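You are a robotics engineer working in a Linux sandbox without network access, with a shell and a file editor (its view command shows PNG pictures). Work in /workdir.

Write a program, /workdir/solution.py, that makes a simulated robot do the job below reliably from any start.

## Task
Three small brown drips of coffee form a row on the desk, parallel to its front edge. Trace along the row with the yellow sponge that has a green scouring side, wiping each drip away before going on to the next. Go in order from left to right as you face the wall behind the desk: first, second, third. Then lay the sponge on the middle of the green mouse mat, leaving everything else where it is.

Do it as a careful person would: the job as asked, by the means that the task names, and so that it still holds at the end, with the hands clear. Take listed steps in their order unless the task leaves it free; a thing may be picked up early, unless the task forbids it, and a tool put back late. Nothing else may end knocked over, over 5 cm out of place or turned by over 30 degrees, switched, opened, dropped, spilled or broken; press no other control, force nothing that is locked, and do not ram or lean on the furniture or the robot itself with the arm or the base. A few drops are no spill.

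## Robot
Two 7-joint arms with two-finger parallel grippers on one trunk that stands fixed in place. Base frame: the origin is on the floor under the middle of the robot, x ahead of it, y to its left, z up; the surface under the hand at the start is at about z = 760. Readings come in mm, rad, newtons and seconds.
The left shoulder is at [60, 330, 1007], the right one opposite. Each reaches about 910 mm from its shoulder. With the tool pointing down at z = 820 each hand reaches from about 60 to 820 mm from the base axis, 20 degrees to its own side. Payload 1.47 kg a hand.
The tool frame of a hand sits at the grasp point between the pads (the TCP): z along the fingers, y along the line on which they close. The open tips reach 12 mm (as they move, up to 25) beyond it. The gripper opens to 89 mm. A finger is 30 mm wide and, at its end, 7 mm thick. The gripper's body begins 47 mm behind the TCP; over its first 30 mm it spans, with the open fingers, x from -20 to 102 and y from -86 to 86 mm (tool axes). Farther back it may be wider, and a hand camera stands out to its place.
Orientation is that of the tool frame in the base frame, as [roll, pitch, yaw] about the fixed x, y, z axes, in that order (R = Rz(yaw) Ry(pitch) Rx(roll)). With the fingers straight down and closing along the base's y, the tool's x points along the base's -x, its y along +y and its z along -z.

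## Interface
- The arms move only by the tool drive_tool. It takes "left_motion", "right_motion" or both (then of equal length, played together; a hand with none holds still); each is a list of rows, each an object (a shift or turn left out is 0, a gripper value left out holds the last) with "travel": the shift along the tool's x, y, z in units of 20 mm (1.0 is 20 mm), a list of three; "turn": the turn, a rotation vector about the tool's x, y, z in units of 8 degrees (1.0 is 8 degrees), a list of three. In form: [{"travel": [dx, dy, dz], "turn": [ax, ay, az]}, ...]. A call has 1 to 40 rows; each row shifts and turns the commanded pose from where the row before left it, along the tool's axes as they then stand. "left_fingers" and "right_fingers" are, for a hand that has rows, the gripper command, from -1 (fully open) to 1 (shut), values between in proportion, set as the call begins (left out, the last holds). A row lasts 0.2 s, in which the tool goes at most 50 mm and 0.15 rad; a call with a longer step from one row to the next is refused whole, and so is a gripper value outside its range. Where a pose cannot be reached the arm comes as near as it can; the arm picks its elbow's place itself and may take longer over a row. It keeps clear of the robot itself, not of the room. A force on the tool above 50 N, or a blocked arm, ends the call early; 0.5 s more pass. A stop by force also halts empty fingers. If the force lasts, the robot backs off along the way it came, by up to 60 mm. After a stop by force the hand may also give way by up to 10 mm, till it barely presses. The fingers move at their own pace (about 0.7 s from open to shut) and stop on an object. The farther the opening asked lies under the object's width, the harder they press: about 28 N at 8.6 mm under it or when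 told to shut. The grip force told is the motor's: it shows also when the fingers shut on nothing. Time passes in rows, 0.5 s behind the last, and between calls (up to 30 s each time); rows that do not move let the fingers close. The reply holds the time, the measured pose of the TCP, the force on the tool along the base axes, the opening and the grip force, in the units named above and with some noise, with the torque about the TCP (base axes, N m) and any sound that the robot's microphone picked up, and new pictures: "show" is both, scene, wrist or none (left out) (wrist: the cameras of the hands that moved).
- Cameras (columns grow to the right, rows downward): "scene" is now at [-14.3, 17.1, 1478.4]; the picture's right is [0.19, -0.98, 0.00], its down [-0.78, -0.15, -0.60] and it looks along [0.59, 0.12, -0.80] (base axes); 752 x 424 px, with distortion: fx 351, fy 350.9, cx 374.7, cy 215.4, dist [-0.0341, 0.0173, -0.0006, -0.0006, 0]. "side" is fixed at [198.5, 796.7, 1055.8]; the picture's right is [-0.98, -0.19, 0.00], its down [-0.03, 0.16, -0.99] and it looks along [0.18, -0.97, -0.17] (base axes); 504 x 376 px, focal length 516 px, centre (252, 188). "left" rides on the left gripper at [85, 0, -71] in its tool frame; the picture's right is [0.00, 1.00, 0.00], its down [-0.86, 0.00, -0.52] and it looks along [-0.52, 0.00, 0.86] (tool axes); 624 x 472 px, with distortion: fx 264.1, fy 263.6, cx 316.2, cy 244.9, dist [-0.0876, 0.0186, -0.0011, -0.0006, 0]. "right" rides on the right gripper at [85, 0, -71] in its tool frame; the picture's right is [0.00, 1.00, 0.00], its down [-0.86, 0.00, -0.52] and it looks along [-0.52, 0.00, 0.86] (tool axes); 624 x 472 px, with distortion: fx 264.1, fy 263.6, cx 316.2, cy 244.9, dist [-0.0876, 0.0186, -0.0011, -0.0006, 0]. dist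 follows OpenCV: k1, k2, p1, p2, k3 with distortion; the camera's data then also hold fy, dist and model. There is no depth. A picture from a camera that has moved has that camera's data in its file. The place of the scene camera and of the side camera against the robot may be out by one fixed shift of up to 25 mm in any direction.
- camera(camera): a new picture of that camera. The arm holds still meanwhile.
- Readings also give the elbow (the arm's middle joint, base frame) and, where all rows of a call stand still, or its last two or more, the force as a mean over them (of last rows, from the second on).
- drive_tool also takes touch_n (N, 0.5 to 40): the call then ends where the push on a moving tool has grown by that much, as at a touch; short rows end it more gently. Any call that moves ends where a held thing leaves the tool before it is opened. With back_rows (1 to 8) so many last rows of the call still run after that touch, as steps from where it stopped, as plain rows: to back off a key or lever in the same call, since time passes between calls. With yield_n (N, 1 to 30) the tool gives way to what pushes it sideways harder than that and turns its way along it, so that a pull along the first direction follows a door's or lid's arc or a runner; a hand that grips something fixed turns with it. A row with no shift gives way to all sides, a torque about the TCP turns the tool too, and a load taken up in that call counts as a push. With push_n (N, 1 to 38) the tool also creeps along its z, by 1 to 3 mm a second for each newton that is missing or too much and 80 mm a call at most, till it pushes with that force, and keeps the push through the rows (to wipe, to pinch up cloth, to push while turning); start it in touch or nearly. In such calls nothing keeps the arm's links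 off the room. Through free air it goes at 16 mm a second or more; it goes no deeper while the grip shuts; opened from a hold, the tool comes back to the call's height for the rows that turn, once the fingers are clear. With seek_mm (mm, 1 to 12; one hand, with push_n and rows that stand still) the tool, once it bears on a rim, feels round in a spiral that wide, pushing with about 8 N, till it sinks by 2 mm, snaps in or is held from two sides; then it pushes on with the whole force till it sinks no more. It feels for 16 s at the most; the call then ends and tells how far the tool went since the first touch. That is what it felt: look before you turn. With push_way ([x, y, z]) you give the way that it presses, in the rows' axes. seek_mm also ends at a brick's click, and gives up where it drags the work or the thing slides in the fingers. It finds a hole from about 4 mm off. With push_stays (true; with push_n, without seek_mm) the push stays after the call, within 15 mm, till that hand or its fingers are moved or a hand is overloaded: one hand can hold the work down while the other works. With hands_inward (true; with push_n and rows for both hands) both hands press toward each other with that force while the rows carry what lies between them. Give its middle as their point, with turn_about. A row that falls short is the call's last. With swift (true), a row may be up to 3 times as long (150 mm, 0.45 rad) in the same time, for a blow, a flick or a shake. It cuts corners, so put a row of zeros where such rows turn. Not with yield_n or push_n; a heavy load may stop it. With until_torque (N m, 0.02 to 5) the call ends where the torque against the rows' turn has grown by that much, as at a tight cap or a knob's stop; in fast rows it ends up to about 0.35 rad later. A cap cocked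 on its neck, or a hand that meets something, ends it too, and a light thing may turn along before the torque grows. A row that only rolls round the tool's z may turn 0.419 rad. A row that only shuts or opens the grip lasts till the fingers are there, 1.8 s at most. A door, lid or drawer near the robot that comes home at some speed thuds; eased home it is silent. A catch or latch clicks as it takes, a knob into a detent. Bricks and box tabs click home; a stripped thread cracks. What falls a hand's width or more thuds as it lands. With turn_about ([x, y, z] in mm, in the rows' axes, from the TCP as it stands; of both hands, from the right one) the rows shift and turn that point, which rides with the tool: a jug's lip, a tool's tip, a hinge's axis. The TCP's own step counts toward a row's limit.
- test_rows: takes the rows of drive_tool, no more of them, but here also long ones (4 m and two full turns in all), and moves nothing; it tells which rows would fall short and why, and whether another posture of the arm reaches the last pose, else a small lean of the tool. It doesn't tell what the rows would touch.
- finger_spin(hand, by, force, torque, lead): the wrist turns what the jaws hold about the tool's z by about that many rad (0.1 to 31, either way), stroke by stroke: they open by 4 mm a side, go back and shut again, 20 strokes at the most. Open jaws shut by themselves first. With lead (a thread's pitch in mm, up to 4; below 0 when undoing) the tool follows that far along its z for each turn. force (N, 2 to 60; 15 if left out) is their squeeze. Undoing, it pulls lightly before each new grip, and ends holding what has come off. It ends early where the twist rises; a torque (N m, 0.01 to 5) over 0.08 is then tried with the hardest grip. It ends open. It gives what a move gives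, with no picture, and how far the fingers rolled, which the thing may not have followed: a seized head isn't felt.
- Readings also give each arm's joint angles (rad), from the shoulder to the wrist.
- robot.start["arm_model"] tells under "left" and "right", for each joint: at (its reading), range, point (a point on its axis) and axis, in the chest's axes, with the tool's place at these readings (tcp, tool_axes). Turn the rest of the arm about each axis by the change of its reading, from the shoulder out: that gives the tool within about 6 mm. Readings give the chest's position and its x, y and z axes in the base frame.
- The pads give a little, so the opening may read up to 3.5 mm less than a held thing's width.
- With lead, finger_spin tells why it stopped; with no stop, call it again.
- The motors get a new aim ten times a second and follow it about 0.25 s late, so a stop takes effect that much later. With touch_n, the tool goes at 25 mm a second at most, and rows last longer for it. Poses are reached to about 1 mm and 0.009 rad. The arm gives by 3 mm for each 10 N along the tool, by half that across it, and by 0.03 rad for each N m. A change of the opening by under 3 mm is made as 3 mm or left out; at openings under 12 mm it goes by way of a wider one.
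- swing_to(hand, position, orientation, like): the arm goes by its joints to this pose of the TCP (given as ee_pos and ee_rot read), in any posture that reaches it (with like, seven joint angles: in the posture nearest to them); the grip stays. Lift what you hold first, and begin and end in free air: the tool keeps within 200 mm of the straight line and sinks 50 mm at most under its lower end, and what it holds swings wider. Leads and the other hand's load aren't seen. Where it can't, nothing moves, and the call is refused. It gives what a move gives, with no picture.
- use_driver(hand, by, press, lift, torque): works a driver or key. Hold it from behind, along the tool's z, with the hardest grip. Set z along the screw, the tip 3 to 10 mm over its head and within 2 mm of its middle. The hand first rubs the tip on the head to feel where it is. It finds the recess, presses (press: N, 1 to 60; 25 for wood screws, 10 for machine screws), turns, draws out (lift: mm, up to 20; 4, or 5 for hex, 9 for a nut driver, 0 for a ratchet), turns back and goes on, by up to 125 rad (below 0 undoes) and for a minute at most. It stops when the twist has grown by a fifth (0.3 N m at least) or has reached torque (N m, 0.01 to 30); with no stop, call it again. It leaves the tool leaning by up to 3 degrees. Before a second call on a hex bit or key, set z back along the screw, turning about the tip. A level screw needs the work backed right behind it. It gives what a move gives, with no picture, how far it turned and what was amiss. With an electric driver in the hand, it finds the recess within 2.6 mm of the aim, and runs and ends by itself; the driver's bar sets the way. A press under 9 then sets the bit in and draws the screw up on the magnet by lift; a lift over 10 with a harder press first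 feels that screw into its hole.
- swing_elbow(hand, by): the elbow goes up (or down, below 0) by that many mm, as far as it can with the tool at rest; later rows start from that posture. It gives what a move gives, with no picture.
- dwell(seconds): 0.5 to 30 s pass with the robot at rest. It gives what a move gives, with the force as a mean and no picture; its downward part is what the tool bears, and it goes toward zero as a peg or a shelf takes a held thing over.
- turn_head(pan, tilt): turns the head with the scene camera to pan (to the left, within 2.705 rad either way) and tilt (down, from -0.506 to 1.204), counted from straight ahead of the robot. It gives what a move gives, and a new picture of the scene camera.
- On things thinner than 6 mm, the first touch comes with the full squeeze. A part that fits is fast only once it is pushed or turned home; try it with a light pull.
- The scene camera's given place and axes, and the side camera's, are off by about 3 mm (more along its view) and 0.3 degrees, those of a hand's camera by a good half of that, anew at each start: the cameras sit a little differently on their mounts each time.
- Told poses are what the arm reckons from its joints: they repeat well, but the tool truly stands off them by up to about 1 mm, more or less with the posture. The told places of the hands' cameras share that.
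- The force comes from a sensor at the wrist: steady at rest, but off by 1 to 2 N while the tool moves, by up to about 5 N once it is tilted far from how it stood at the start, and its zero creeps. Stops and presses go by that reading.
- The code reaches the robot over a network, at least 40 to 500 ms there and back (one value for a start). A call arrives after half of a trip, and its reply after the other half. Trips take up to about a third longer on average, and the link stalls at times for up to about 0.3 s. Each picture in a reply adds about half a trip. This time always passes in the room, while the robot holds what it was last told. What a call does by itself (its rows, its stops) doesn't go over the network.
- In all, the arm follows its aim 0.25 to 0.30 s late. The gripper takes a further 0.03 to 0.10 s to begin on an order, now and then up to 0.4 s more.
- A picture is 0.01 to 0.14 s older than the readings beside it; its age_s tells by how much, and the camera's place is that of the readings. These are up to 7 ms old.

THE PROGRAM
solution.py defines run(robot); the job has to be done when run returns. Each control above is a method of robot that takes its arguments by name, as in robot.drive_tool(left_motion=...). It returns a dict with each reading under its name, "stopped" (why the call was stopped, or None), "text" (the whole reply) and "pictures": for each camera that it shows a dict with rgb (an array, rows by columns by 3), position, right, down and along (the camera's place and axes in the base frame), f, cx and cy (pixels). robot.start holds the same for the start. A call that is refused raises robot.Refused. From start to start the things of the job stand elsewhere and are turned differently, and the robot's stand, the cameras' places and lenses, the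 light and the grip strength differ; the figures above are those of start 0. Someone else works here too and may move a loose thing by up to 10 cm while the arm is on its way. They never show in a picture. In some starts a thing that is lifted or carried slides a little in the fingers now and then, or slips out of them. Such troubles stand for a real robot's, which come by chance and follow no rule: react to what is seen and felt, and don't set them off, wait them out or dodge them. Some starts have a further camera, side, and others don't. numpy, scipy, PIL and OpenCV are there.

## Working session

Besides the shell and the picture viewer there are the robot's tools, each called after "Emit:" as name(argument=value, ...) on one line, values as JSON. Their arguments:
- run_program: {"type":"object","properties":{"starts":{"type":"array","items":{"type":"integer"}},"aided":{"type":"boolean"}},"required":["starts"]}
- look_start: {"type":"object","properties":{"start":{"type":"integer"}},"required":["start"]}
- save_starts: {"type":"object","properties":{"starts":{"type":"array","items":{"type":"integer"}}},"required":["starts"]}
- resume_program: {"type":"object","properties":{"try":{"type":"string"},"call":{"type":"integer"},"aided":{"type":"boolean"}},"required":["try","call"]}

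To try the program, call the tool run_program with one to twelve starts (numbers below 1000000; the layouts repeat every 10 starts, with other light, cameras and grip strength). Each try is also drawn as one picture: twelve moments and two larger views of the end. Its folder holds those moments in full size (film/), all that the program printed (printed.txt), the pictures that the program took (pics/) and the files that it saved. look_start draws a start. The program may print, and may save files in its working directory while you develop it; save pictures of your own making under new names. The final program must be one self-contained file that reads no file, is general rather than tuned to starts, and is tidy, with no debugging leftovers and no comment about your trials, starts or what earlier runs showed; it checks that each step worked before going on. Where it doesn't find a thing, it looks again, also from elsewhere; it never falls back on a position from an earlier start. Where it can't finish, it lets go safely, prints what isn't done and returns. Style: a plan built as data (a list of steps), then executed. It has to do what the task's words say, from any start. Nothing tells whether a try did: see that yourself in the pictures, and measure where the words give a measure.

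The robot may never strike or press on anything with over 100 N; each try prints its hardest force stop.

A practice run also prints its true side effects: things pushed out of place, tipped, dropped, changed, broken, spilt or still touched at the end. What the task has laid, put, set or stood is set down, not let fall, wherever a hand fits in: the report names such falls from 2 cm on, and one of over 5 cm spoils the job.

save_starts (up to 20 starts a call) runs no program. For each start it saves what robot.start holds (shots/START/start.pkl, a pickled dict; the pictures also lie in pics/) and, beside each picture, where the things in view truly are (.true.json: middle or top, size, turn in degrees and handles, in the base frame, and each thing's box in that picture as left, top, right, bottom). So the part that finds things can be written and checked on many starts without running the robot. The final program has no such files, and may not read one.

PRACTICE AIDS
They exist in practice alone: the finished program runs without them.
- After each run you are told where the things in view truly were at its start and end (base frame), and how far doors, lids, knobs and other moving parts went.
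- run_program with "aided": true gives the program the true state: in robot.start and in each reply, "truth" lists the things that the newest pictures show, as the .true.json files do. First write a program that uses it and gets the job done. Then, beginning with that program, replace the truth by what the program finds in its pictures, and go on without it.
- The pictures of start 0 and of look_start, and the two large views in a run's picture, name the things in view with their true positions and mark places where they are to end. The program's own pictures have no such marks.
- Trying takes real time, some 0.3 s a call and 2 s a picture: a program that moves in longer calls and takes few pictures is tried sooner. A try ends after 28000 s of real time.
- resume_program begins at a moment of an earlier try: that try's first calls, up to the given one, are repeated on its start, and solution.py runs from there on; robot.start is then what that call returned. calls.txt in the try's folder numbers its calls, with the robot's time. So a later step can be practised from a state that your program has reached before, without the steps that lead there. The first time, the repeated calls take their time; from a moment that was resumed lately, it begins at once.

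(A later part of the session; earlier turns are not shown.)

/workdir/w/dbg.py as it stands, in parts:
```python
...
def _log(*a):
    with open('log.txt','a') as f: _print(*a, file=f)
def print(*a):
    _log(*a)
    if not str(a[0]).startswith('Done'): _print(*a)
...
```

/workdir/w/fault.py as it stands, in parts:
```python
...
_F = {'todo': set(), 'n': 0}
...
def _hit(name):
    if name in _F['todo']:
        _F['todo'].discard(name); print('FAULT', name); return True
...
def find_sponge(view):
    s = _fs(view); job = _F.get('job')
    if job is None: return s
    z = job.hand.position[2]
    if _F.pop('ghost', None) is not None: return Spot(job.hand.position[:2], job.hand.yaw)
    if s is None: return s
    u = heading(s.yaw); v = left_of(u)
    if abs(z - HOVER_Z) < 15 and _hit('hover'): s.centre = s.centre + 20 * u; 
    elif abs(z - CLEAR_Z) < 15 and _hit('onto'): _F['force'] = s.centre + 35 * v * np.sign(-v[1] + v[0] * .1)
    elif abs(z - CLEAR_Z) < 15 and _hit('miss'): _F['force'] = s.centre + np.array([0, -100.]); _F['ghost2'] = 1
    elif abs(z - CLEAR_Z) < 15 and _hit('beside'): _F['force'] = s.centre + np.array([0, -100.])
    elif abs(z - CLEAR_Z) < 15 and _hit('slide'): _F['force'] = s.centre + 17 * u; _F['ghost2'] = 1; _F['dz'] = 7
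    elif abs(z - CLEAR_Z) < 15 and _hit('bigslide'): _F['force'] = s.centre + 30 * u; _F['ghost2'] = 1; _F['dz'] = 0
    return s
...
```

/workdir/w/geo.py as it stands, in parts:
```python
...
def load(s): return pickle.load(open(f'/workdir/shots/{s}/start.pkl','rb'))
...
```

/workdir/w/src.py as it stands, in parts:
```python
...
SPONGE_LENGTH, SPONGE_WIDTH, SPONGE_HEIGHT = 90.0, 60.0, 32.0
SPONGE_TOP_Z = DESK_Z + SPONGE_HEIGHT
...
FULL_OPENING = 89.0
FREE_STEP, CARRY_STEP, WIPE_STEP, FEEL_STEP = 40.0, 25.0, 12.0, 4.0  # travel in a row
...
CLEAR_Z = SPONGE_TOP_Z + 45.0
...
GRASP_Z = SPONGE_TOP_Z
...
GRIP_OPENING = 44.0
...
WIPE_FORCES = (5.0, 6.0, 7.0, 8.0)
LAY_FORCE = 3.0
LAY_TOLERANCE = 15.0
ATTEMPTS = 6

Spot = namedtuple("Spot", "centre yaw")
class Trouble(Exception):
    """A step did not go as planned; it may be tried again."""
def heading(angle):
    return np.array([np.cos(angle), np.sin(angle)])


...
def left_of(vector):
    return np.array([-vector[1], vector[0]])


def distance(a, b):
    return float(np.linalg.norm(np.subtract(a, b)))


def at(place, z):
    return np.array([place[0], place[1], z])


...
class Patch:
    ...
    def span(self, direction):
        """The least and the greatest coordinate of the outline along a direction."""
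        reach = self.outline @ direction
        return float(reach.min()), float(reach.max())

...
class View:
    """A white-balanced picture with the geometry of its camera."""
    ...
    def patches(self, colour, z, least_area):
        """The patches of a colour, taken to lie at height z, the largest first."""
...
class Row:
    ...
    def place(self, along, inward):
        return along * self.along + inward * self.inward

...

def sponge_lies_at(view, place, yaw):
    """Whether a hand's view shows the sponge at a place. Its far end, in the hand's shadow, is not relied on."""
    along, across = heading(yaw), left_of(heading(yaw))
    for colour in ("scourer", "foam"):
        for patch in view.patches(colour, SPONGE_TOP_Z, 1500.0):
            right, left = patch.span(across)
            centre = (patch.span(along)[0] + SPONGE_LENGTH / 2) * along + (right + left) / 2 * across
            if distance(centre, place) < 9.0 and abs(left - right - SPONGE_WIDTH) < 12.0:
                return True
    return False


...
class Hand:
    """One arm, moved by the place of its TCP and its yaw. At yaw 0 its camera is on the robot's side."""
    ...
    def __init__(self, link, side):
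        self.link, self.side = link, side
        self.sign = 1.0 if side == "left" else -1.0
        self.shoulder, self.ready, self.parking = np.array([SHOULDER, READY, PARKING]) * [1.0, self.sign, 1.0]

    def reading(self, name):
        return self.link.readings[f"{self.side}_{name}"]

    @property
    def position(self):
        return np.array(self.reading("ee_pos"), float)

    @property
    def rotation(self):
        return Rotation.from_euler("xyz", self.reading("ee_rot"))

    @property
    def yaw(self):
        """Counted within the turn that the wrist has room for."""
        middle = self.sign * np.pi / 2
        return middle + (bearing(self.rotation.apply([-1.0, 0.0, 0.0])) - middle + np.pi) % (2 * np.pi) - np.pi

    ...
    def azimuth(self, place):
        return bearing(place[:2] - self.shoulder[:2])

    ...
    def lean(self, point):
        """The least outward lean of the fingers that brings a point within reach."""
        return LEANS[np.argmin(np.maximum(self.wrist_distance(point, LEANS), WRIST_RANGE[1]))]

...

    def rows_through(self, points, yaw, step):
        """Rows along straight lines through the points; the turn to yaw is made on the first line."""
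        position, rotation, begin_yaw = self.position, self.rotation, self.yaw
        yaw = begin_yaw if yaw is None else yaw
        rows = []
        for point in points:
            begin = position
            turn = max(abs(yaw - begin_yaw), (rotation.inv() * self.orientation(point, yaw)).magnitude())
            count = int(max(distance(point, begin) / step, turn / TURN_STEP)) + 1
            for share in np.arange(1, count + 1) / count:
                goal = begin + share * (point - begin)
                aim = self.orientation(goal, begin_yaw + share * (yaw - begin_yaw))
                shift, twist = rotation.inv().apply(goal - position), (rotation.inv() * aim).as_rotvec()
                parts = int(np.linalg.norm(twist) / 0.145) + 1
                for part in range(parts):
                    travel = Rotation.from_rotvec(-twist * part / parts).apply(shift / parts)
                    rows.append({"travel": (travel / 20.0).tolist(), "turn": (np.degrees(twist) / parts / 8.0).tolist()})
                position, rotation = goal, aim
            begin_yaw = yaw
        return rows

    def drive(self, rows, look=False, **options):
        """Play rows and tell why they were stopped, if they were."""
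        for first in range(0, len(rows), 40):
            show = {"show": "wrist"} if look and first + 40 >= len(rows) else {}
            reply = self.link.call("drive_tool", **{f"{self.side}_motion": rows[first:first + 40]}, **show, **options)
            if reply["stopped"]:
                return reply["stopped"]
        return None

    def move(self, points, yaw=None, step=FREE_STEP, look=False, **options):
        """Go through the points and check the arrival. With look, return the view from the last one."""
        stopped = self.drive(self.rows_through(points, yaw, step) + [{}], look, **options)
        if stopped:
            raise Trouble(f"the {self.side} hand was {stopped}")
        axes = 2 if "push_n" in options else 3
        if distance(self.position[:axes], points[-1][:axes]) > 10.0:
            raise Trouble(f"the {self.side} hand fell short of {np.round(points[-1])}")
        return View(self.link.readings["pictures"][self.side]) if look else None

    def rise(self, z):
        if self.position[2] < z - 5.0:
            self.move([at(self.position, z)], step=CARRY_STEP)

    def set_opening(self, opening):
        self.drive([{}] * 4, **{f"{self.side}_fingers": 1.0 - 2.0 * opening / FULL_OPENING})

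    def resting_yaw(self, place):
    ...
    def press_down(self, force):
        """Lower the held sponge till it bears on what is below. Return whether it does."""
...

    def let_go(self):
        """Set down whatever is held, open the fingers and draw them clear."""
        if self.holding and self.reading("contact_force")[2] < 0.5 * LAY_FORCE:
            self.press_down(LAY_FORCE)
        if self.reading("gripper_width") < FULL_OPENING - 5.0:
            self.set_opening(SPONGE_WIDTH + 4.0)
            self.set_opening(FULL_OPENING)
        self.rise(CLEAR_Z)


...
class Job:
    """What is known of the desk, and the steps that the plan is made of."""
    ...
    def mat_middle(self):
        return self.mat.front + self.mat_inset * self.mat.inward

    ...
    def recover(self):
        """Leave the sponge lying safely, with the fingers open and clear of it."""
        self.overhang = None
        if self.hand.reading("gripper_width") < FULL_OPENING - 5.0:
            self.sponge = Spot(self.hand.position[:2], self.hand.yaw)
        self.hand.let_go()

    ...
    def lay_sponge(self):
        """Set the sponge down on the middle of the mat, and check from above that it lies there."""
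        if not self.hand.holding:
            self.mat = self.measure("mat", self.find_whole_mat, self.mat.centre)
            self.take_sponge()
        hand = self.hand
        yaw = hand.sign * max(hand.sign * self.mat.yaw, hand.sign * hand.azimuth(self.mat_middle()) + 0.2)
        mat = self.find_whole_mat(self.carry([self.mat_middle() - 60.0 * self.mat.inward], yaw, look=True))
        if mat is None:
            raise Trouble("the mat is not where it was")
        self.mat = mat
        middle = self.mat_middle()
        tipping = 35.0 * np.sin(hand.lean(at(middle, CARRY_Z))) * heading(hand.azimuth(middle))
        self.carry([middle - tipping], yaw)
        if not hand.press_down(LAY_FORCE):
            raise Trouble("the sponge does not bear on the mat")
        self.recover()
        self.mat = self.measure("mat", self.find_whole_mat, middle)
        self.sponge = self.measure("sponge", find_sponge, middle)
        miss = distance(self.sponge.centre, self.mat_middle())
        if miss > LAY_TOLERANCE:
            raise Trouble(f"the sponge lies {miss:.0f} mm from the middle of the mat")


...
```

View /workdir/runs/017_start7/film.png

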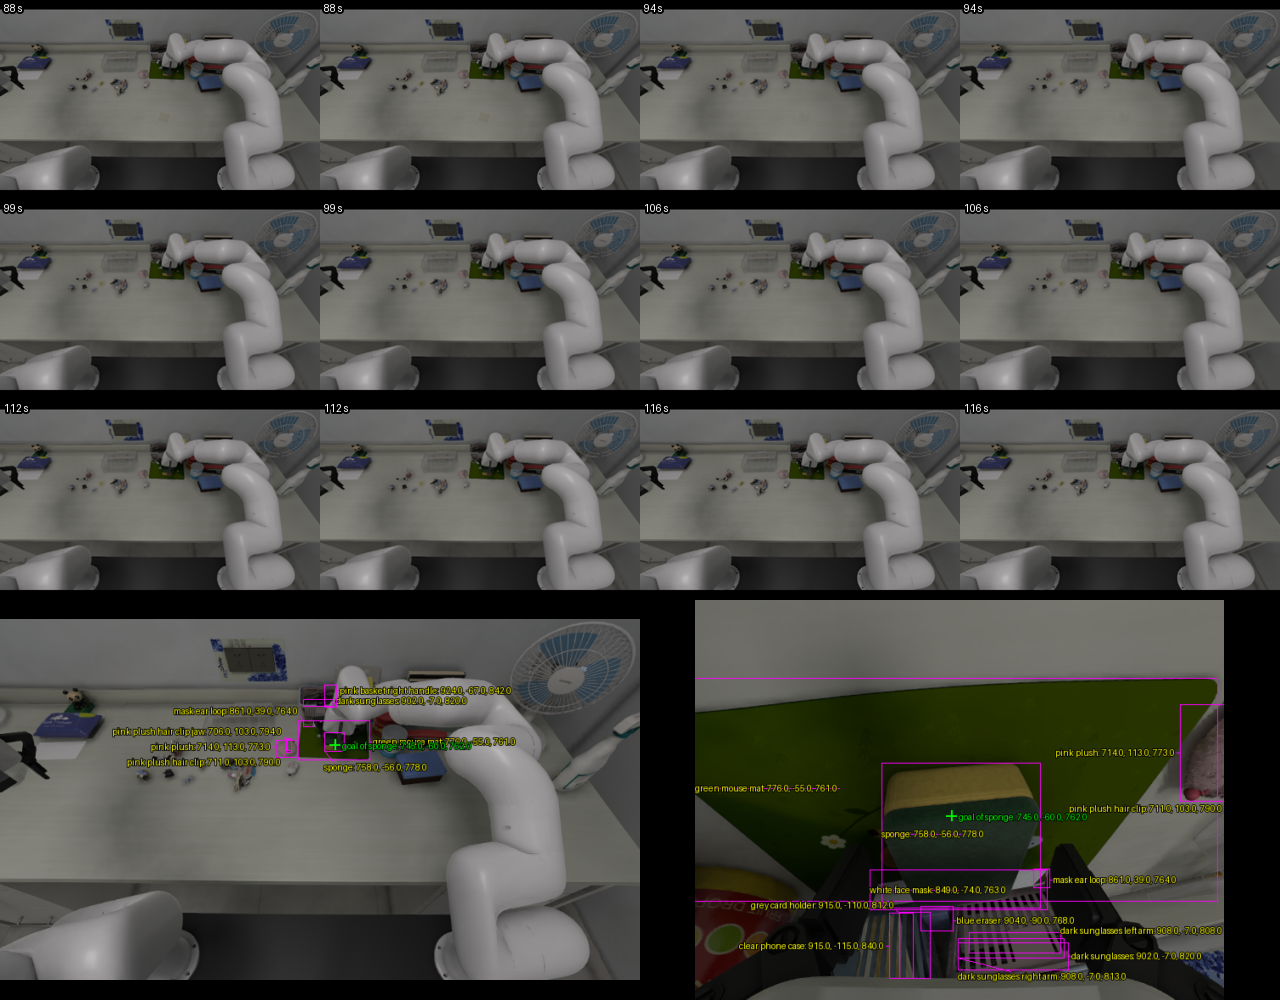

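```bash
cd /workdir && for n in 058 061 062; do python - <<E
import json,numpy as np
d=json.load(open('runs/017_start7/pics/${n}_right.json'))
p=np.array(d['position']);r,dn,a=[np.array(d[k]) for k in('right','down','along')]
# tool axes from camera axes
A=np.array([[0,1,0],[-.857,0,-.515],[-.515,0,.857]])
R=np.array([r,dn,a]).T@A
print('$n',(p-R@[85,0,-71]).round(1),R[:,2].round(3),np.degrees(np.arccos(-R[2,2])).round(1))
E
done
```

```text
058 [746.8 -59.2 801.2] [ 0.276  0.105 -0.955] 17.2
061 [748.2 -59.2 804.9] [ 0.282  0.107 -0.953] 17.6
062 [745.6 -59.4 804.6] [ 0.283  0.113 -0.952] 17.8
```

```bash
cd /workdir && cat > w/p_short.py <<'E'

def run(robot):
    global WRIST_RANGE
    WRIST_RANGE = (140.0, 590.0)
    job = Job(robot); h = job.hands[0]
    print(h.position, h.reading('joint angles'))
    for z in (815, 815, 837):
        rows = h.rows_through([at(h.position, z)], None, CARRY_STEP) + [{}]
        print(rows)
        h.drive(rows)
        print(z, h.position, h.reading('joint angles'), h.reading('contact_force'), [l for l in job.link.readings['text'].split('\n') if not l.startswith(('left', 'right', 'chest', 'head', 'truth'))][:4])
E
cat w/src.py w/p_short.py > solution.py
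```

```text
(no output)
```

Emit:
resume_program(try="017_start7", call=43)

```text
start 7: the program ran to its end; ended at 118 s after 3 calls; force stops 0; side effects: none; picture: runs/018_start7/film.png
truly, at the start (base frame, mm): sponge middle [407.0, -192.0, 776.0]; green mouse mat top [745.0, -60.0, 762.0], turned -90.0 degrees; cream spotted bow hair clip middle [563.0, 258.0, 772.0], turned -2.0 degrees; cream spotted bow hair clip jaw middle [560.0, 253.0, 767.0], turned to -0.0 degrees (shut 0.0, open 24.0); silver bow hair clip middle [571.0, 233.0, 767.0], turned -33.0 degrees; silver bow hair clip jaw middle [568.0, 234.0, 761.0], turned to -0.0 degrees (shut 0.0, open 24.0); pink bear hair clip middle [591.0, 282.0, 768.0], turned -89.0 degrees; long pale pink hair clip middle [612.0, 262.0, 766.0], turned 1.0 degrees; long pale pink hair clip jaw middle [611.0, 262.0, 761.0], turned to -0.0 degrees (shut 0.0, open 24.0); black flat hair clip jaw middle [634.0, 306.0, 776.0], turned to -0.0 degrees (shut 0.0, open 26.0); blue star hair clip middle [627.0, 289.0, 767.0], turned -99.0 degrees; pink flat hair clip jaw middle [632.0, 231.0, 772.0], turned to -0.0 degrees (shut 0.0, open 26.0); pink flat hair clip middle [625.0, 232.0, 766.0], turned 171.0 degrees; lilac flower hair clip middle [641.0, 261.0, 773.0], turned 12.0 degrees; blue star hair clip jaw middle [626.0, 289.0, 761.0], turned to -0.0 degrees (shut 0.0, open 24.0); black flat hair clip middle [640.0, 302.0, 771.0], turned -38.0 degrees
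truly, at the end (base frame, mm): sponge middle [758.0, -56.0, 778.0]; green mouse mat top [745.0, -60.0, 762.0], turned -90.0 degrees; green mouse mat middle [776.0, -55.0, 761.0], turned -92.0 degrees; white face mask middle [849.0, -74.0, 763.0], its own corners [[825.0, -32.0, 762.0], [819.0, -154.0, 764.0], [871.0, -161.0, 763.0], [874.0, 13.0, 764.0]], 100% lying open; mask ear loop middle [848.0, -165.0, 786.0]; dark sunglasses middle [902.0, -7.0, 820.0], turned -90.0 degrees; mask ear loop middle [861.0, 39.0, 764.0]; dark sunglasses right arm middle [908.0, -7.0, 813.0], turned to 0.0 degrees (shut 0.0, open 88.0); pink plush hair clip jaw middle [706.0, 103.0, 794.0], turned to -0.0 degrees (shut 0.0, open 24.0); dark sunglasses left arm middle [908.0, -7.0, 808.0], turned to -0.0 degrees (shut 0.0, open 88.0); pink plush hair clip middle [711.0, 103.0, 790.0], turned 2.0 degrees; blue eraser middle [904.0, -90.0, 768.0], turned -90.0 degrees; clear phone case middle [915.0, -115.0, 840.0], turned 0.0 degrees; pink basket right handle middle [924.0, -67.0, 842.0], turned to -0.0 degrees (shut 0.0, open 100.0); grey card holder middle [915.0, -110.0, 812.0], turned -90.0 degrees; yellowed phone case middle [914.0, -126.0, 837.0], turned 0.0 degrees
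truly, parts that move: cream spotted bow hair clip jaw turns from 0 (shut) to 24 (open) degrees: -0 at the start, -0 to -0 on the way, -0 at the end; silver bow hair clip jaw turns from 0 (shut) to 24 (open) degrees: -0 at the start, -0 to -0 on the way, -0 at the end; long pale pink hair clip jaw turns from 0 (shut) to 24 (open) degrees: -0 at the start, -0 to -0 on the way, -0 at the end; black flat hair clip jaw turns from 0 (shut) to 26 (open) degrees: -0 at the start, -0 to -0 on the way, -0 at the end; pink flat hair clip jaw turns from 0 (shut) to 26 (open) degrees: -0 at the start, -0 to -0 on the way, -0 at the end; blue star hair clip jaw turns from 0 (shut) to 24 (open) degrees: -0 at the start, -0 to -0 on the way, -0 at the end; pink plush hair clip jaw turns from 0 (shut) to 24 (open) degrees: -0 at the start, -0 to -0 on the way, -0 at the end; dark sunglasses left arm turns from 0 (shut) to 88 (open) degrees: -0 at the start, -0 to -0 on the way, -0 at the end
[747.9 -58.7 805. ] [0.169, 0.948, 0.316, 1.227, -0.374, 0.71, -2.51]
[{'travel': [-0.13625461310993986, 0.0626466455927281, -0.4769801654180599], 'turn': [-0.07243968134032185, -0.11038952882273698, 0.13291700953565577]}, {}]
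815 [745.8 -58.8 804.8] [0.168, 0.937, 0.314, 1.248, -0.37, 0.698, -2.491] [0.2, 0.2, 0.4] ['time: 115.4']
[{'travel': [-0.13897970537213927, 0.06827560939574748, -0.4859249763660177], 'turn': [-0.02245562014840554, -0.03417374052428139, 0.13979997360529903]}, {}]
815 [745.5 -58.9 814.7] [0.164, 0.92, 0.318, 1.253, -0.361, 0.707, -2.477] [0.0, 0.1, 0.5] ['time: 116.6']
[{'travel': [-0.30170157940215575, 0.15891398798792494, -1.061577835774661], 'turn': [-0.01414072088216866, -0.055134720132757935, 0.14482711903066017]}, {}]
837 [745.8 -59.  837.8] [0.166, 0.881, 0.319, 1.255, -0.358, 0.737, -2.459] [0.3, 0.2, 0.6] ['time: 117.8']
```

```bash
cd /workdir && cp w/src.py w/src_before_cling.py && python - <<'E'
s = open('w/src.py').read()
def rep(a, b):
    global s
    assert s.count(a) == 1, (s.count(a), a)
    s = s.replace(a, b)

rep('''def sponge_lies_at(view, place, yaw):
    """Whether a hand's view shows the sponge at a place. Its far end, in the hand's shadow, is not relied on."""
    along, across = heading(yaw), left_of(heading(yaw))
    for colour in ("scourer", "foam"):
        for patch in view.patches(colour, SPONGE_TOP_Z, 1500.0):
            right, left = patch.span(across)
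            centre = (patch.span(along)[0] + SPONGE_LENGTH / 2) * along + (right + left) / 2 * across
            if distance(centre, place) < 9.0 and abs(left - right - SPONGE_WIDTH) < 12.0:
                return True
    return False
''', '''def sponge_lies_at(view, place, yaw, lengthwise=9.0):
    """Whether a hand's view shows the sponge at a place. Its far end, in the hand's shadow, is not relied on."""
    along, across = heading(yaw), left_of(heading(yaw))
    for colour in ("scourer", "foam"):
        for patch in view.patches(colour, SPONGE_TOP_Z, 1500.0):
            right, left = patch.span(across)
            ahead = patch.span(along)[0] + SPONGE_LENGTH / 2 - place @ along
            aside = (right + left) / 2 - place @ across
            if abs(ahead) < lengthwise and abs(aside) < 8.0 and abs(left - right - SPONGE_WIDTH) < 12.0:
                return True
    return False
''')

rep('''LAY_FORCE = 3.0
''', '''LAY_FORCE = 3.0
FREEING_FORCES = (9.0, 12.0)  # pushes that seat a sponge which clings to an opening finger
''')

rep('''        """Play rows and tell why they were stopped, if they were."""''', '''        """Play rows and tell why they were stopped, if they were. With look, the hand's view is taken at the end."""''')

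rep('''        stopped = self.drive(self.rows_through(points, yaw, step) + [{}], look, **options)
        if stopped:
            raise Trouble(f"the {self.side} hand was {stopped}")
        axes = 2 if "push_n" in options else 3
        if distance(self.position[:axes], points[-1][:axes]) > 10.0:
            raise Trouble(f"the {self.side} hand fell short of {np.round(points[-1])}")
        return View(self.link.readings["pictures"][self.side]) if look else None
''', '''        axes = 2 if "push_n" in options else 3
        for way in (points, points[-1:]):
            stopped = self.drive(self.rows_through(way, yaw, step) + [{}], look, **options)
            if stopped:
                raise Trouble(f"the {self.side} hand was {stopped}")
            if distance(self.position[:axes], points[-1][:axes]) < 10.0:
                return self.view() if look else None
        raise Trouble(f"the {self.side} hand fell short of {np.round(points[-1])}")
''')

rep('''    @property
    def position(self):''', '''    def view(self):
        return View(self.link.readings["pictures"][self.side])

    @property
    def position(self):''')

rep('''    def set_opening(self, opening):
        self.drive([{}] * 4, **{f"{self.side}_fingers": 1.0 - 2.0 * opening / FULL_OPENING})
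''', '''    def set_opening(self, opening, look=False):
        self.drive([{}] * 4, look, **{f"{self.side}_fingers": 1.0 - 2.0 * opening / FULL_OPENING})
''')

rep('''    def let_go(self):
        """Set down whatever is held, open the fingers and draw them clear."""
        if self.holding and self.reading("contact_force")[2] < 0.5 * LAY_FORCE:
            self.press_down(LAY_FORCE)
        if self.reading("gripper_width") < FULL_OPENING - 5.0:
            self.set_opening(SPONGE_WIDTH + 4.0)
            self.set_opening(FULL_OPENING)
        self.rise(CLEAR_Z)
''', '''    def release(self):
        """Ease the fingers open. Return whether the sponge has stayed midway between them."""
        self.set_opening(SPONGE_WIDTH + 4.0)
        self.set_opening(FULL_OPENING, look=True)
        return sponge_lies_at(self.view(), self.position[:2], self.yaw, lengthwise=SPONGE_LENGTH / 2)

    def let_go(self):
        """Set down whatever is held, open the fingers and draw them clear."""
        if self.holding and self.reading("contact_force")[2] < 0.5 * LAY_FORCE:
            self.press_down(LAY_FORCE)
        for force in FREEING_FORCES:
            if not self.holding or self.release():
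                break
            self.set_opening(GRIP_OPENING)
            if self.holding:
                self.drive([{}] * 8, push_n=force)
        if not self.open:
            self.set_opening(FULL_OPENING)
        self.rise(CLEAR_Z)
''')

rep('''    @property
    def parked(self):''', '''    @property
    def open(self):
        return self.reading("gripper_width") > FULL_OPENING - 5.0

    @property
    def parked(self):''')

rep('''        if self.hand.reading("gripper_width") < FULL_OPENING - 5.0:
            self.sponge = Spot''', '''        if not self.hand.open:
            self.sponge = Spot''')

rep('''        yaw = hand.sign * max(hand.sign * self.mat.yaw, hand.sign * hand.azimuth(self.mat_middle()) + 0.2)
''', '''        yaw = hand.laying_yaw(self.mat_middle(), self.mat.yaw)
''')

rep('''    def rows_through(self, points, yaw, step):''', '''    def laying_yaw(self, place, wish):
        """The yaw nearest the wish that the wrist has room for; a leaning hand faces the way that it leans."""
        facing = self.azimuth(place) + self.sign * 0.2
        leaning = self.lean(at(place, GRASP_Z)) > 0.09
        return facing if leaning or self.sign * (wish - facing) < 0.0 else wish

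    def rows_through(self, points, yaw, step):''')
open('w/src.py', 'w').write(s)

f = open('w/fault.py').read()
f = f.replace('''    if _F.pop('ghost', None) is not None: return Spot(job.hand.position[:2], job.hand.yaw)
''', '')
f += '''
_sla = sponge_lies_at
def sponge_lies_at(view, place, yaw, **k):
    if _F.pop('ghost', None) is not None: return True
    r = _sla(view, place, yaw, **k)
    _log('      lies_at', k, r)
    if not r: print('not midway', k)
    return r
_ly = Hand.laying_yaw
def _ly2(self, place, wish):
    if _hit('skew'): return wish
    return _ly(self, place, wish)
Hand.laying_yaw = _ly2
'''
open('w/fault.py', 'w').write(f)
E
awk 'length>120{print FILENAME": "FNR": "length}' w/src.py
cat > w/f1.py <<'E'
FAULTS = {0: ('drop_row', 'drop_mat'), 7: ('lean', 'skew'), 2: ('lean', 'onto'), 3: ('slide', 'drop_wipe'), 8: ('beside', 'lay_off'), 5: ('miss', 'drop_edge')}
E
cat w/src.py w/dbg.py w/fault.py w/f1.py > solution.py; python -c "import ast;ast.parse(open('solution.py').read())"
```

```text
w/src.py: 379: 121
```

Emit:
run_program(starts=[0,7,2,3,8,5], aided=true)

```text
start 0: the program ran to its end; ended at 143 s after 63 calls; force stops 0; side effects: none; picture: runs/019_start0/film.png
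truly, at the start (base frame, mm): sponge middle [333.0, -250.0, 776.0]; green mouse mat top [695.0, -110.0, 762.0], turned -90.0 degrees; silver bow hair clip middle [521.0, 183.0, 767.0], turned -33.0 degrees; cream spotted bow hair clip middle [513.0, 208.0, 772.0], turned -2.0 degrees; cream spotted bow hair clip jaw middle [510.0, 203.0, 767.0], turned to -0.0 degrees (shut 0.0, open 24.0); silver bow hair clip jaw middle [518.0, 184.0, 761.0], turned to -0.0 degrees (shut 0.0, open 24.0); pink flat hair clip jaw middle [582.0, 181.0, 772.0], turned to -0.0 degrees (shut 0.0, open 26.0); pink flat hair clip middle [575.0, 182.0, 766.0], turned 171.0 degrees; pink bear hair clip middle [541.0, 232.0, 768.0], turned -89.0 degrees; long pale pink hair clip middle [562.0, 212.0, 766.0], turned 1.0 degrees; blue flat hair clip jaw middle [581.0, 173.0, 765.0], turned to -0.0 degrees (shut 0.0, open 26.0); blue flat hair clip middle [573.0, 171.0, 761.0], turned -167.0 degrees; lilac flower hair clip middle [591.0, 211.0, 773.0], turned 12.0 degrees; long pale pink hair clip jaw middle [561.0, 212.0, 761.0], turned to -0.0 degrees (shut 0.0, open 24.0); white plush rabbit middle [565.0, 38.0, 777.0]; lilac flower hair clip jaw middle [590.0, 211.0, 767.0], turned to -0.0 degrees (shut 0.0, open 24.0)
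truly, at the end (base frame, mm): sponge middle [706.0, -104.0, 778.0]; green mouse mat top [695.0, -110.0, 762.0], turned -90.0 degrees; blue butterfly claw hair clip jaw middle [536.0, 522.0, 781.0], turned to -0.0 degrees (shut 0.0, open 52.0); pen pot middle [550.0, -640.0, 809.0], turned -90.0 degrees; blue butterfly claw hair clip middle [536.0, 522.0, 767.0], turned -115.0 degrees; black claw hair clip jaw middle [548.0, 444.0, 774.0], turned to -0.0 degrees (shut 0.0, open 52.0); black claw hair clip middle [546.0, 444.0, 765.0], turned -70.0 degrees; blue gift box lid middle [560.0, -378.0, 804.0], turned -82.0 degrees; blue bow hair clip middle [524.0, 373.0, 767.0], turned -32.0 degrees; blue bow hair clip jaw middle [525.0, 375.0, 761.0], turned to -0.0 degrees (shut 0.0, open 24.0); spray bottle middle [520.0, -860.0, 895.0], turned 110.0 degrees; brown gift box middle [560.0, -378.0, 785.0], turned -82.0 degrees; clear shell hair clip middle [621.0, 506.0, 767.0], turned -98.0 degrees; beige bow hair clip middle [620.0, 464.0, 768.0], turned -104.0 degrees
truly, parts that move: cream spotted bow hair clip jaw turns from 0 (shut) to 24 (open) degrees: -0 at the start, -0 to -0 on the way, -0 at the end; silver bow hair clip jaw turns from 0 (shut) to 24 (open) degrees: -0 at the start, -0 to -0 on the way, -0 at the end; pink flat hair clip jaw turns from 0 (shut) to 26 (open) degrees: -0 at the start, -0 to -0 on the way, -0 at the end; blue flat hair clip jaw turns from 0 (shut) to 26 (open) degrees: -0 at the start, -0 to -0 on the way, -0 at the end; long pale pink hair clip jaw turns from 0 (shut) to 24 (open) degrees: -0 at the start, -0 to -0 on the way, -0 at the end; lilac flower hair clip jaw turns from 0 (shut) to 24 (open) degrees: -0 at the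 start, -0 to -0 on the way, -0 at the end; blue bow hair clip jaw turns from 0 (shut) to 24 (open) degrees: -0 at the start, -0 to -0 on the way, -0 at the end; black flat hair clip jaw turns from 0 (shut) to 26 (open) degrees: -0 at the start, -0 to -0 on the way, -0 at the end
layout 0 faults {'drop_row', 'drop_mat'}
FAULT drop_row
Trouble at 'wipe the first drip away': the right hand was stopped: (faked) the held thing left the tool
FAULT drop_mat
Trouble at 'lay the sponge on the middle of the mouse mat': the right hand was stopped: (faked) the held thing left the tool

start 7: the program ran to its end; ended at 108 s after 41 calls; force stops 0; side effects: none; picture: runs/019_start7/film.png
truly, at the start (base frame, mm): sponge middle [407.0, -192.0, 776.0]; green mouse mat top [745.0, -60.0, 762.0], turned -90.0 degrees; cream spotted bow hair clip middle [563.0, 258.0, 772.0], turned -2.0 degrees; cream spotted bow hair clip jaw middle [560.0, 253.0, 767.0], turned to -0.0 degrees (shut 0.0, open 24.0); silver bow hair clip middle [571.0, 233.0, 767.0], turned -33.0 degrees; silver bow hair clip jaw middle [568.0, 234.0, 761.0], turned to -0.0 degrees (shut 0.0, open 24.0); pink bear hair clip middle [591.0, 282.0, 768.0], turned -89.0 degrees; long pale pink hair clip middle [612.0, 262.0, 766.0], turned 1.0 degrees; long pale pink hair clip jaw middle [611.0, 262.0, 761.0], turned to -0.0 degrees (shut 0.0, open 24.0); black flat hair clip jaw middle [634.0, 306.0, 776.0], turned to -0.0 degrees (shut 0.0, open 26.0); blue star hair clip middle [627.0, 289.0, 767.0], turned -99.0 degrees; pink flat hair clip jaw middle [632.0, 231.0, 772.0], turned to -0.0 degrees (shut 0.0, open 26.0); pink flat hair clip middle [625.0, 232.0, 766.0], turned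 171.0 degrees; lilac flower hair clip middle [641.0, 261.0, 773.0], turned 12.0 degrees; blue star hair clip jaw middle [626.0, 289.0, 761.0], turned to -0.0 degrees (shut 0.0, open 24.0); black flat hair clip middle [640.0, 302.0, 771.0], turned -38.0 degrees
truly, at the end (base frame, mm): sponge middle [750.0, -57.0, 778.0]; green mouse mat top [745.0, -60.0, 762.0], turned -90.0 degrees; pen pot middle [600.0, -590.0, 809.0], turned -90.0 degrees; blue butterfly claw hair clip jaw middle [586.0, 572.0, 781.0], turned to -0.0 degrees (shut 0.0, open 52.0); spray bottle trigger middle [582.0, -845.0, 985.0], turned to -0.0 degrees (shut 0.0, open 20.0); blue butterfly claw hair clip middle [586.0, 572.0, 767.0], turned -115.0 degrees; black claw hair clip jaw middle [598.0, 494.0, 774.0], turned to -0.0 degrees (shut 0.0, open 52.0); spray bottle middle [570.0, -810.0, 895.0], turned 110.0 degrees; blue bow hair clip middle [574.0, 423.0, 767.0], turned -32.0 degrees; black claw hair clip middle [596.0, 494.0, 765.0], turned -70.0 degrees; blue bow hair clip jaw middle [575.0, 425.0, 761.0], turned to -0.0 degrees (shut 0.0, open 24.0)
truly, parts that move: cream spotted bow hair clip jaw turns from 0 (shut) to 24 (open) degrees: -0 at the start, -0 to -0 on the way, -0 at the end; silver bow hair clip jaw turns from 0 (shut) to 24 (open) degrees: -0 at the start, -0 to -0 on the way, -0 at the end; long pale pink hair clip jaw turns from 0 (shut) to 24 (open) degrees: -0 at the start, -0 to -0 on the way, -0 at the end; black flat hair clip jaw turns from 0 (shut) to 26 (open) degrees: -0 at the start, -0 to -0 on the way, -0 at the end; pink flat hair clip jaw turns from 0 (shut) to 26 (open) degrees: -0 at the start, -0 to -0 on the way, -0 at the end; blue star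 hair clip jaw turns from 0 (shut) to 24 (open) degrees: -0 at the start, -0 to -0 on the way, -0 at the end; blue bow hair clip jaw turns from 0 (shut) to 24 (open) degrees: -0 at the start, -0 to -0 on the way, -0 at the end; blue butterfly claw hair clip jaw turns from 0 (shut) to 52 (open) degrees: -0 at the start, -0 to -0 on the way, -0 at the end
layout 7 faults {'lean', 'skew'}
FAULT lean
FAULT skew

start 2: the program ran to its end; ended at 109 s after 46 calls; force stops 0; side effects: none; picture: runs/019_start2/film.png
truly, at the start (base frame, mm): sponge middle [424.0, -174.0, 776.0]; green mouse mat top [695.0, -60.0, 762.0], turned -90.0 degrees; silver bow hair clip middle [521.0, 233.0, 767.0], turned -33.0 degrees; cream spotted bow hair clip middle [513.0, 258.0, 772.0], turned -2.0 degrees; cream spotted bow hair clip jaw middle [510.0, 253.0, 767.0], turned to -0.0 degrees (shut 0.0, open 24.0); silver bow hair clip jaw middle [518.0, 234.0, 761.0], turned to -0.0 degrees (shut 0.0, open 24.0); white plush rabbit middle [565.0, 88.0, 777.0]; pink bear hair clip middle [541.0, 282.0, 768.0], turned -89.0 degrees; pink flat hair clip jaw middle [582.0, 231.0, 772.0], turned to -0.0 degrees (shut 0.0, open 26.0); long pale pink hair clip middle [562.0, 262.0, 766.0], turned 1.0 degrees; pink flat hair clip middle [575.0, 232.0, 766.0], turned 171.0 degrees; blue flat hair clip middle [573.0, 221.0, 761.0], turned -167.0 degrees; blue flat hair clip jaw middle [581.0, 223.0, 765.0], turned to -0.0 degrees (shut 0.0, open 26.0); pink bear hair clip jaw middle [542.0, 281.0, 761.0], turned to -0.0 degrees (shut 0.0, open 24.0); white plush rabbit hair clip middle [566.0, 87.0, 765.0], turned -22.0 degrees; long pale pink hair clip jaw middle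 [561.0, 262.0, 761.0], turned to -0.0 degrees (shut 0.0, open 24.0)
truly, at the end (base frame, mm): sponge middle [705.0, -52.0, 778.0]; green mouse mat top [695.0, -60.0, 762.0], turned -90.0 degrees; pen pot middle [550.0, -590.0, 809.0], turned -90.0 degrees; blue butterfly claw hair clip jaw middle [536.0, 572.0, 781.0], turned to -0.0 degrees (shut 0.0, open 52.0); blue butterfly claw hair clip middle [536.0, 572.0, 767.0], turned -115.0 degrees; black claw hair clip jaw middle [548.0, 494.0, 774.0], turned to -0.0 degrees (shut 0.0, open 52.0); spray bottle middle [520.0, -810.0, 895.0], turned 110.0 degrees; black claw hair clip middle [546.0, 494.0, 765.0], turned -70.0 degrees; blue bow hair clip middle [524.0, 423.0, 767.0], turned -32.0 degrees; blue gift box lid middle [560.0, -328.0, 804.0], turned -82.0 degrees; clear shell hair clip middle [621.0, 556.0, 767.0], turned -98.0 degrees; beige bow hair clip middle [620.0, 514.0, 768.0], turned -104.0 degrees; yellow bow hair clip jaw middle [583.0, 391.0, 770.0], turned to -0.0 degrees (shut 0.0, open 24.0); yellow bow hair clip middle [583.0, 392.0, 764.0], turned -24.0 degrees; desk fan vanes middle [717.0, -720.0, 1025.0], turned to 0.0 degrees (shut 0.0, open 180.0); brown gift box middle [560.0, -328.0, 785.0], turned -82.0 degrees
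truly, parts that move: cream spotted bow hair clip jaw turns from 0 (shut) to 24 (open) degrees: -0 at the start, -0 to -0 on the way, -0 at the end; silver bow hair clip jaw turns from 0 (shut) to 24 (open) degrees: -0 at the start, -0 to -0 on the way, -0 at the end; pink flat hair clip jaw turns from 0 (shut) to 26 (open) degrees: -0 at the start, -0 to -0 on the way, -0 at the end; blue flat hair clip jaw turns from 0 (shut) to 26 (open) degrees: -0 at the start, -0 to -0 on the way, -0 at the end; pink bear hair clip jaw turns from 0 (shut) to 24 (open) degrees: -0 at the start, -0 to -0 on the way, -0 at the end; long pale pink hair clip jaw turns from 0 (shut) to 24 (open) degrees: -0 at the start, -0 to -0 on the way, -0 at the end; black flat hair clip jaw turns from 0 (shut) to 26 (open) degrees: -0 at the start, -0 to -0 on the way, -0 at the end; blue star hair clip jaw turns from 0 (shut) to 24 (open) degrees: -0 at the start, -0 to -0 on the way, -0 at the end
layout 2 faults {'onto', 'lean'}
FAULT onto
Trouble at 'take the sponge': the right hand was stopped in row 6 (right hand): the force on the tool changed by as much as was asked; the commanded pose now lies on the row's line, as far along as the tool got
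FAULT lean

start 3: the program ran to its end; ended at 124 s after 55 calls; force stops 0; side effects: none; picture: runs/019_start3/film.png
truly, at the start (base frame, mm): sponge middle [282.0, -280.0, 776.0]; green mouse mat top [695.0, -60.0, 762.0], turned -90.0 degrees; silver bow hair clip middle [521.0, 233.0, 767.0], turned -33.0 degrees; cream spotted bow hair clip middle [513.0, 258.0, 772.0], turned -2.0 degrees; cream spotted bow hair clip jaw middle [510.0, 253.0, 767.0], turned to -0.0 degrees (shut 0.0, open 24.0); silver bow hair clip jaw middle [518.0, 234.0, 761.0], turned to -0.0 degrees (shut 0.0, open 24.0); white plush rabbit middle [565.0, 88.0, 777.0]; pink bear hair clip middle [541.0, 282.0, 768.0], turned -89.0 degrees; pink flat hair clip jaw middle [582.0, 231.0, 772.0], turned to -0.0 degrees (shut 0.0, open 26.0); pink flat hair clip middle [575.0, 232.0, 766.0], turned 171.0 degrees; white plush rabbit hair clip middle [566.0, 87.0, 765.0], turned -22.0 degrees; long pale pink hair clip middle [562.0, 262.0, 766.0], turned 1.0 degrees; blue flat hair clip middle [573.0, 221.0, 761.0], turned -167.0 degrees; blue flat hair clip jaw middle [581.0, 223.0, 765.0], turned to -0.0 degrees (shut 0.0, open 26.0); long pale pink hair clip jaw middle [561.0, 262.0, 761.0], turned to -0.0 degrees (shut 0.0, open 24.0); lilac flower hair clip middle [591.0, 261.0, 773.0], turned 12.0 degrees
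truly, at the end (base frame, mm): sponge middle [706.0, -52.0, 778.0]; green mouse mat top [695.0, -60.0, 762.0], turned -90.0 degrees; pen pot middle [550.0, -590.0, 809.0], turned -90.0 degrees; blue butterfly claw hair clip jaw middle [536.0, 572.0, 781.0], turned to -0.0 degrees (shut 0.0, open 52.0); blue butterfly claw hair clip middle [536.0, 572.0, 767.0], turned -115.0 degrees; black claw hair clip jaw middle [548.0, 494.0, 774.0], turned to -0.0 degrees (shut 0.0, open 52.0); spray bottle middle [520.0, -810.0, 895.0], turned 110.0 degrees; black claw hair clip middle [546.0, 494.0, 765.0], turned -70.0 degrees; blue bow hair clip middle [524.0, 423.0, 767.0], turned -32.0 degrees; blue gift box lid middle [560.0, -328.0, 804.0], turned -82.0 degrees; clear shell hair clip middle [621.0, 556.0, 767.0], turned -98.0 degrees; beige bow hair clip middle [620.0, 514.0, 768.0], turned -104.0 degrees; yellow bow hair clip jaw middle [583.0, 391.0, 770.0], turned to -0.0 degrees (shut 0.0, open 24.0); yellow bow hair clip middle [583.0, 392.0, 764.0], turned -24.0 degrees; desk fan vanes middle [717.0, -720.0, 1025.0], turned to 0.0 degrees (shut 0.0, open 180.0); brown gift box middle [560.0, -328.0, 785.0], turned -82.0 degrees
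truly, parts that move: cream spotted bow hair clip jaw turns from 0 (shut) to 24 (open) degrees: -0 at the start, -0 to -0 on the way, -0 at the end; silver bow hair clip jaw turns from 0 (shut) to 24 (open) degrees: -0 at the start, -0 to -0 on the way, -0 at the end; pink flat hair clip jaw turns from 0 (shut) to 26 (open) degrees: -0 at the start, -0 to -0 on the way, -0 at the end; blue flat hair clip jaw turns from 0 (shut) to 26 (open) degrees: -0 at the start, -0 to -0 on the way, -0 at the end; long pale pink hair clip jaw turns from 0 (shut) to 24 (open) degrees: -0 at the start, -0 to -0 on the way, -0 at the end; black flat hair clip jaw turns from 0 (shut) to 26 (open) degrees: -0 at the start, -0 to -0 on the way, -0 at the end; blue star hair clip jaw turns from 0 (shut) to 24 (open) degrees: -0 at the start, -0 to -0 on the way, -0 at the end; blue butterfly claw hair clip jaw turns from 0 (shut) to 52 (open) degrees: -0 at the start, -0 to -0 on the way, -0 at the end
layout 3 faults {'drop_wipe', 'slide'}
FAULT slide
FAULT drop_wipe
Trouble at 'wipe the second drip away': the right hand was stopped: (faked) the held thing left the tool

start 8: the program ran to its end; ended at 142 s after 68 calls; force stops 0; side effects: none; picture: runs/019_start8/film.png
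truly, at the start (base frame, mm): sponge middle [390.0, -91.0, 776.0]; green mouse mat top [695.0, -10.0, 762.0], turned -90.0 degrees; cotton bud tub lid middle [658.0, -200.0, 845.0], turned -155.0 degrees; blue gift box lid middle [560.0, -278.0, 804.0], turned -82.0 degrees; cream spotted bow hair clip middle [513.0, 308.0, 772.0], turned -2.0 degrees; brown gift box middle [560.0, -278.0, 785.0], turned -82.0 degrees; cotton bud tub middle [658.0, -200.0, 804.0], turned -155.0 degrees; cream spotted bow hair clip jaw middle [510.0, 303.0, 767.0], turned to -0.0 degrees (shut 0.0, open 24.0); silver bow hair clip middle [521.0, 283.0, 767.0], turned -33.0 degrees; silver bow hair clip jaw middle [518.0, 284.0, 761.0], turned to -0.0 degrees (shut 0.0, open 24.0); pink bear hair clip middle [541.0, 332.0, 768.0], turned -89.0 degrees; long pale pink hair clip middle [562.0, 312.0, 766.0], turned 1.0 degrees; pink flat hair clip jaw middle [582.0, 281.0, 772.0], turned to -0.0 degrees (shut 0.0, open 26.0); long pale pink hair clip jaw middle [561.0, 312.0, 761.0], turned to -0.0 degrees (shut 0.0, open 24.0); black flat hair clip jaw middle [584.0, 356.0, 776.0], turned to -0.0 degrees (shut 0.0, open 26.0); lilac flower hair clip middle [591.0, 311.0, 773.0], turned 12.0 degrees
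truly, at the end (base frame, mm): sponge middle [699.0, -8.0, 778.0]; green mouse mat top [695.0, -10.0, 762.0], turned -90.0 degrees; spray bottle middle [520.0, -760.0, 895.0], turned 110.0 degrees; pen pot middle [550.0, -540.0, 809.0], turned -90.0 degrees; blue butterfly claw hair clip jaw middle [536.0, 622.0, 781.0], turned to -0.0 degrees (shut 0.0, open 52.0); blue bow hair clip middle [524.0, 473.0, 767.0], turned -32.0 degrees; black claw hair clip jaw middle [548.0, 544.0, 774.0], turned to -0.0 degrees (shut 0.0, open 52.0); blue butterfly claw hair clip middle [536.0, 622.0, 767.0], turned -115.0 degrees; black claw hair clip middle [546.0, 544.0, 765.0], turned -70.0 degrees; yellow bow hair clip middle [583.0, 442.0, 764.0], turned -24.0 degrees; desk fan vanes middle [717.0, -670.0, 1025.0], turned to 0.0 degrees (shut 0.0, open 180.0); beige bow hair clip middle [620.0, 564.0, 768.0], turned -104.0 degrees; clear shell hair clip middle [621.0, 606.0, 767.0], turned -98.0 degrees; cream spotted bow hair clip middle [513.0, 308.0, 772.0], turned -2.0 degrees; pink bear hair clip middle [541.0, 332.0, 768.0], turned -89.0 degrees; cream spotted bow hair clip jaw middle [510.0, 303.0, 767.0], turned to -0.0 degrees (shut 0.0, open 24.0)
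truly, parts that move: cream spotted bow hair clip jaw turns from 0 (shut) to 24 (open) degrees: -0 at the start, -0 to -0 on the way, -0 at the end; silver bow hair clip jaw turns from 0 (shut) to 24 (open) degrees: -0 at the start, -0 to -0 on the way, -0 at the end; pink flat hair clip jaw turns from 0 (shut) to 26 (open) degrees: -0 at the start, -0 to -0 on the way, -0 at the end; long pale pink hair clip jaw turns from 0 (shut) to 24 (open) degrees: -0 at the start, -0 to -0 on the way, -0 at the end; black flat hair clip jaw turns from 0 (shut) to 26 (open) degrees: -0 at the start, -0 to -0 on the way, -0 at the end; blue flat hair clip jaw turns from 0 (shut) to 26 (open) degrees: -0 at the start, -0 to -0 on the way, -0 at the end; blue butterfly claw hair clip jaw turns from 0 (shut) to 52 (open) degrees: -0 at the start, -0 to -0 on the way, -0 at the end; black claw hair clip jaw turns from 0 (shut) to 52 (open) degrees: -0 at the start, -0 to -0 on the way, -0 at the end
layout 8 faults {'lay_off', 'beside'}
FAULT beside
not midway {}
Trouble at 'take the sponge': the sponge is not between the fingers
FAULT lay_off
Trouble at 'lay the sponge on the middle of the mouse mat': the sponge lies 34 mm from the middle of the mat

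start 5: the program ran to its end; ended at 138 s after 63 calls; force stops 0; side effects: none; picture: runs/019_start5/film.png
truly, at the start (base frame, mm): sponge middle [394.0, -189.0, 776.0]; green mouse mat top [695.0, -60.0, 762.0], turned -90.0 degrees; cream spotted bow hair clip middle [513.0, 258.0, 772.0], turned -2.0 degrees; cream spotted bow hair clip jaw middle [510.0, 254.0, 767.0], turned to -0.0 degrees (shut 0.0, open 24.0); silver bow hair clip middle [521.0, 233.0, 767.0], turned -33.0 degrees; pink bear hair clip middle [541.0, 282.0, 768.0], turned -89.0 degrees; silver bow hair clip jaw middle [518.0, 234.0, 761.0], turned to -0.0 degrees (shut 0.0, open 24.0); long pale pink hair clip middle [562.0, 262.0, 766.0], turned 1.0 degrees; black flat hair clip jaw middle [584.0, 306.0, 776.0], turned to -0.0 degrees (shut 0.0, open 26.0); long pale pink hair clip jaw middle [561.0, 262.0, 761.0], turned to -0.0 degrees (shut 0.0, open 24.0); blue star hair clip middle [577.0, 289.0, 767.0], turned -99.0 degrees; lilac flower hair clip middle [591.0, 261.0, 773.0], turned 12.0 degrees; pink flat hair clip jaw middle [582.0, 231.0, 772.0], turned to -0.0 degrees (shut 0.0, open 26.0); pink flat hair clip middle [575.0, 232.0, 766.0], turned 171.0 degrees; black flat hair clip middle [590.0, 302.0, 771.0], turned -38.0 degrees; blue star hair clip jaw middle [576.0, 289.0, 761.0], turned to -0.0 degrees (shut 0.0, open 24.0)
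truly, at the end (base frame, mm): sponge middle [703.0, -53.0, 778.0]; green mouse mat top [695.0, -60.0, 762.0], turned -90.0 degrees; pen pot middle [550.0, -590.0, 809.0], turned -90.0 degrees; blue butterfly claw hair clip jaw middle [535.0, 572.0, 781.0], turned to -0.0 degrees (shut 0.0, open 52.0); blue butterfly claw hair clip middle [535.0, 572.0, 767.0], turned -115.0 degrees; black claw hair clip jaw middle [548.0, 494.0, 774.0], turned to -0.0 degrees (shut 0.0, open 52.0); spray bottle middle [520.0, -810.0, 895.0], turned 110.0 degrees; black claw hair clip middle [546.0, 494.0, 765.0], turned -70.0 degrees; blue bow hair clip middle [524.0, 424.0, 767.0], turned -32.0 degrees; blue gift box lid middle [560.0, -328.0, 804.0], turned -82.0 degrees; clear shell hair clip middle [621.0, 556.0, 767.0], turned -98.0 degrees; beige bow hair clip middle [620.0, 514.0, 768.0], turned -104.0 degrees; yellow bow hair clip jaw middle [583.0, 391.0, 770.0], turned to -0.0 degrees (shut 0.0, open 24.0); yellow bow hair clip middle [583.0, 392.0, 764.0], turned -24.0 degrees; desk fan vanes middle [717.0, -719.0, 1025.0], turned to 0.0 degrees (shut 0.0, open 180.0); brown gift box middle [560.0, -328.0, 785.0], turned -82.0 degrees
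truly, parts that move: cream spotted bow hair clip jaw turns from 0 (shut) to 24 (open) degrees: -0 at the start, -0 to -0 on the way, -0 at the end; silver bow hair clip jaw turns from 0 (shut) to 24 (open) degrees: -0 at the start, -0 to -0 on the way, -0 at the end; black flat hair clip jaw turns from 0 (shut) to 26 (open) degrees: -0 at the start, -0 to -0 on the way, -0 at the end; long pale pink hair clip jaw turns from 0 (shut) to 24 (open) degrees: -0 at the start, -0 to -0 on the way, -0 at the end; pink flat hair clip jaw turns from 0 (shut) to 26 (open) degrees: -0 at the start, -0 to -0 on the way, -0 at the end; blue star hair clip jaw turns from 0 (shut) to 24 (open) degrees: -0 at the start, -0 to -0 on the way, -0 at the end; blue butterfly claw hair clip jaw turns from 0 (shut) to 52 (open) degrees: -0 at the start, -0 to -0 on the way, -0 at the end; spray bottle trigger turns from 0 (shut) to 20 (open) degrees: -0 at the start, -0 to -0 on the way, -0 at the end
layout 5 faults {'miss', 'drop_edge'}
FAULT miss
Trouble at 'take the sponge': the fingers did not get hold of the sponge
FAULT drop_edge
Trouble at 'lay the sponge on the middle of the mouse mat': the right hand was stopped: (faked) the held thing left the tool
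```

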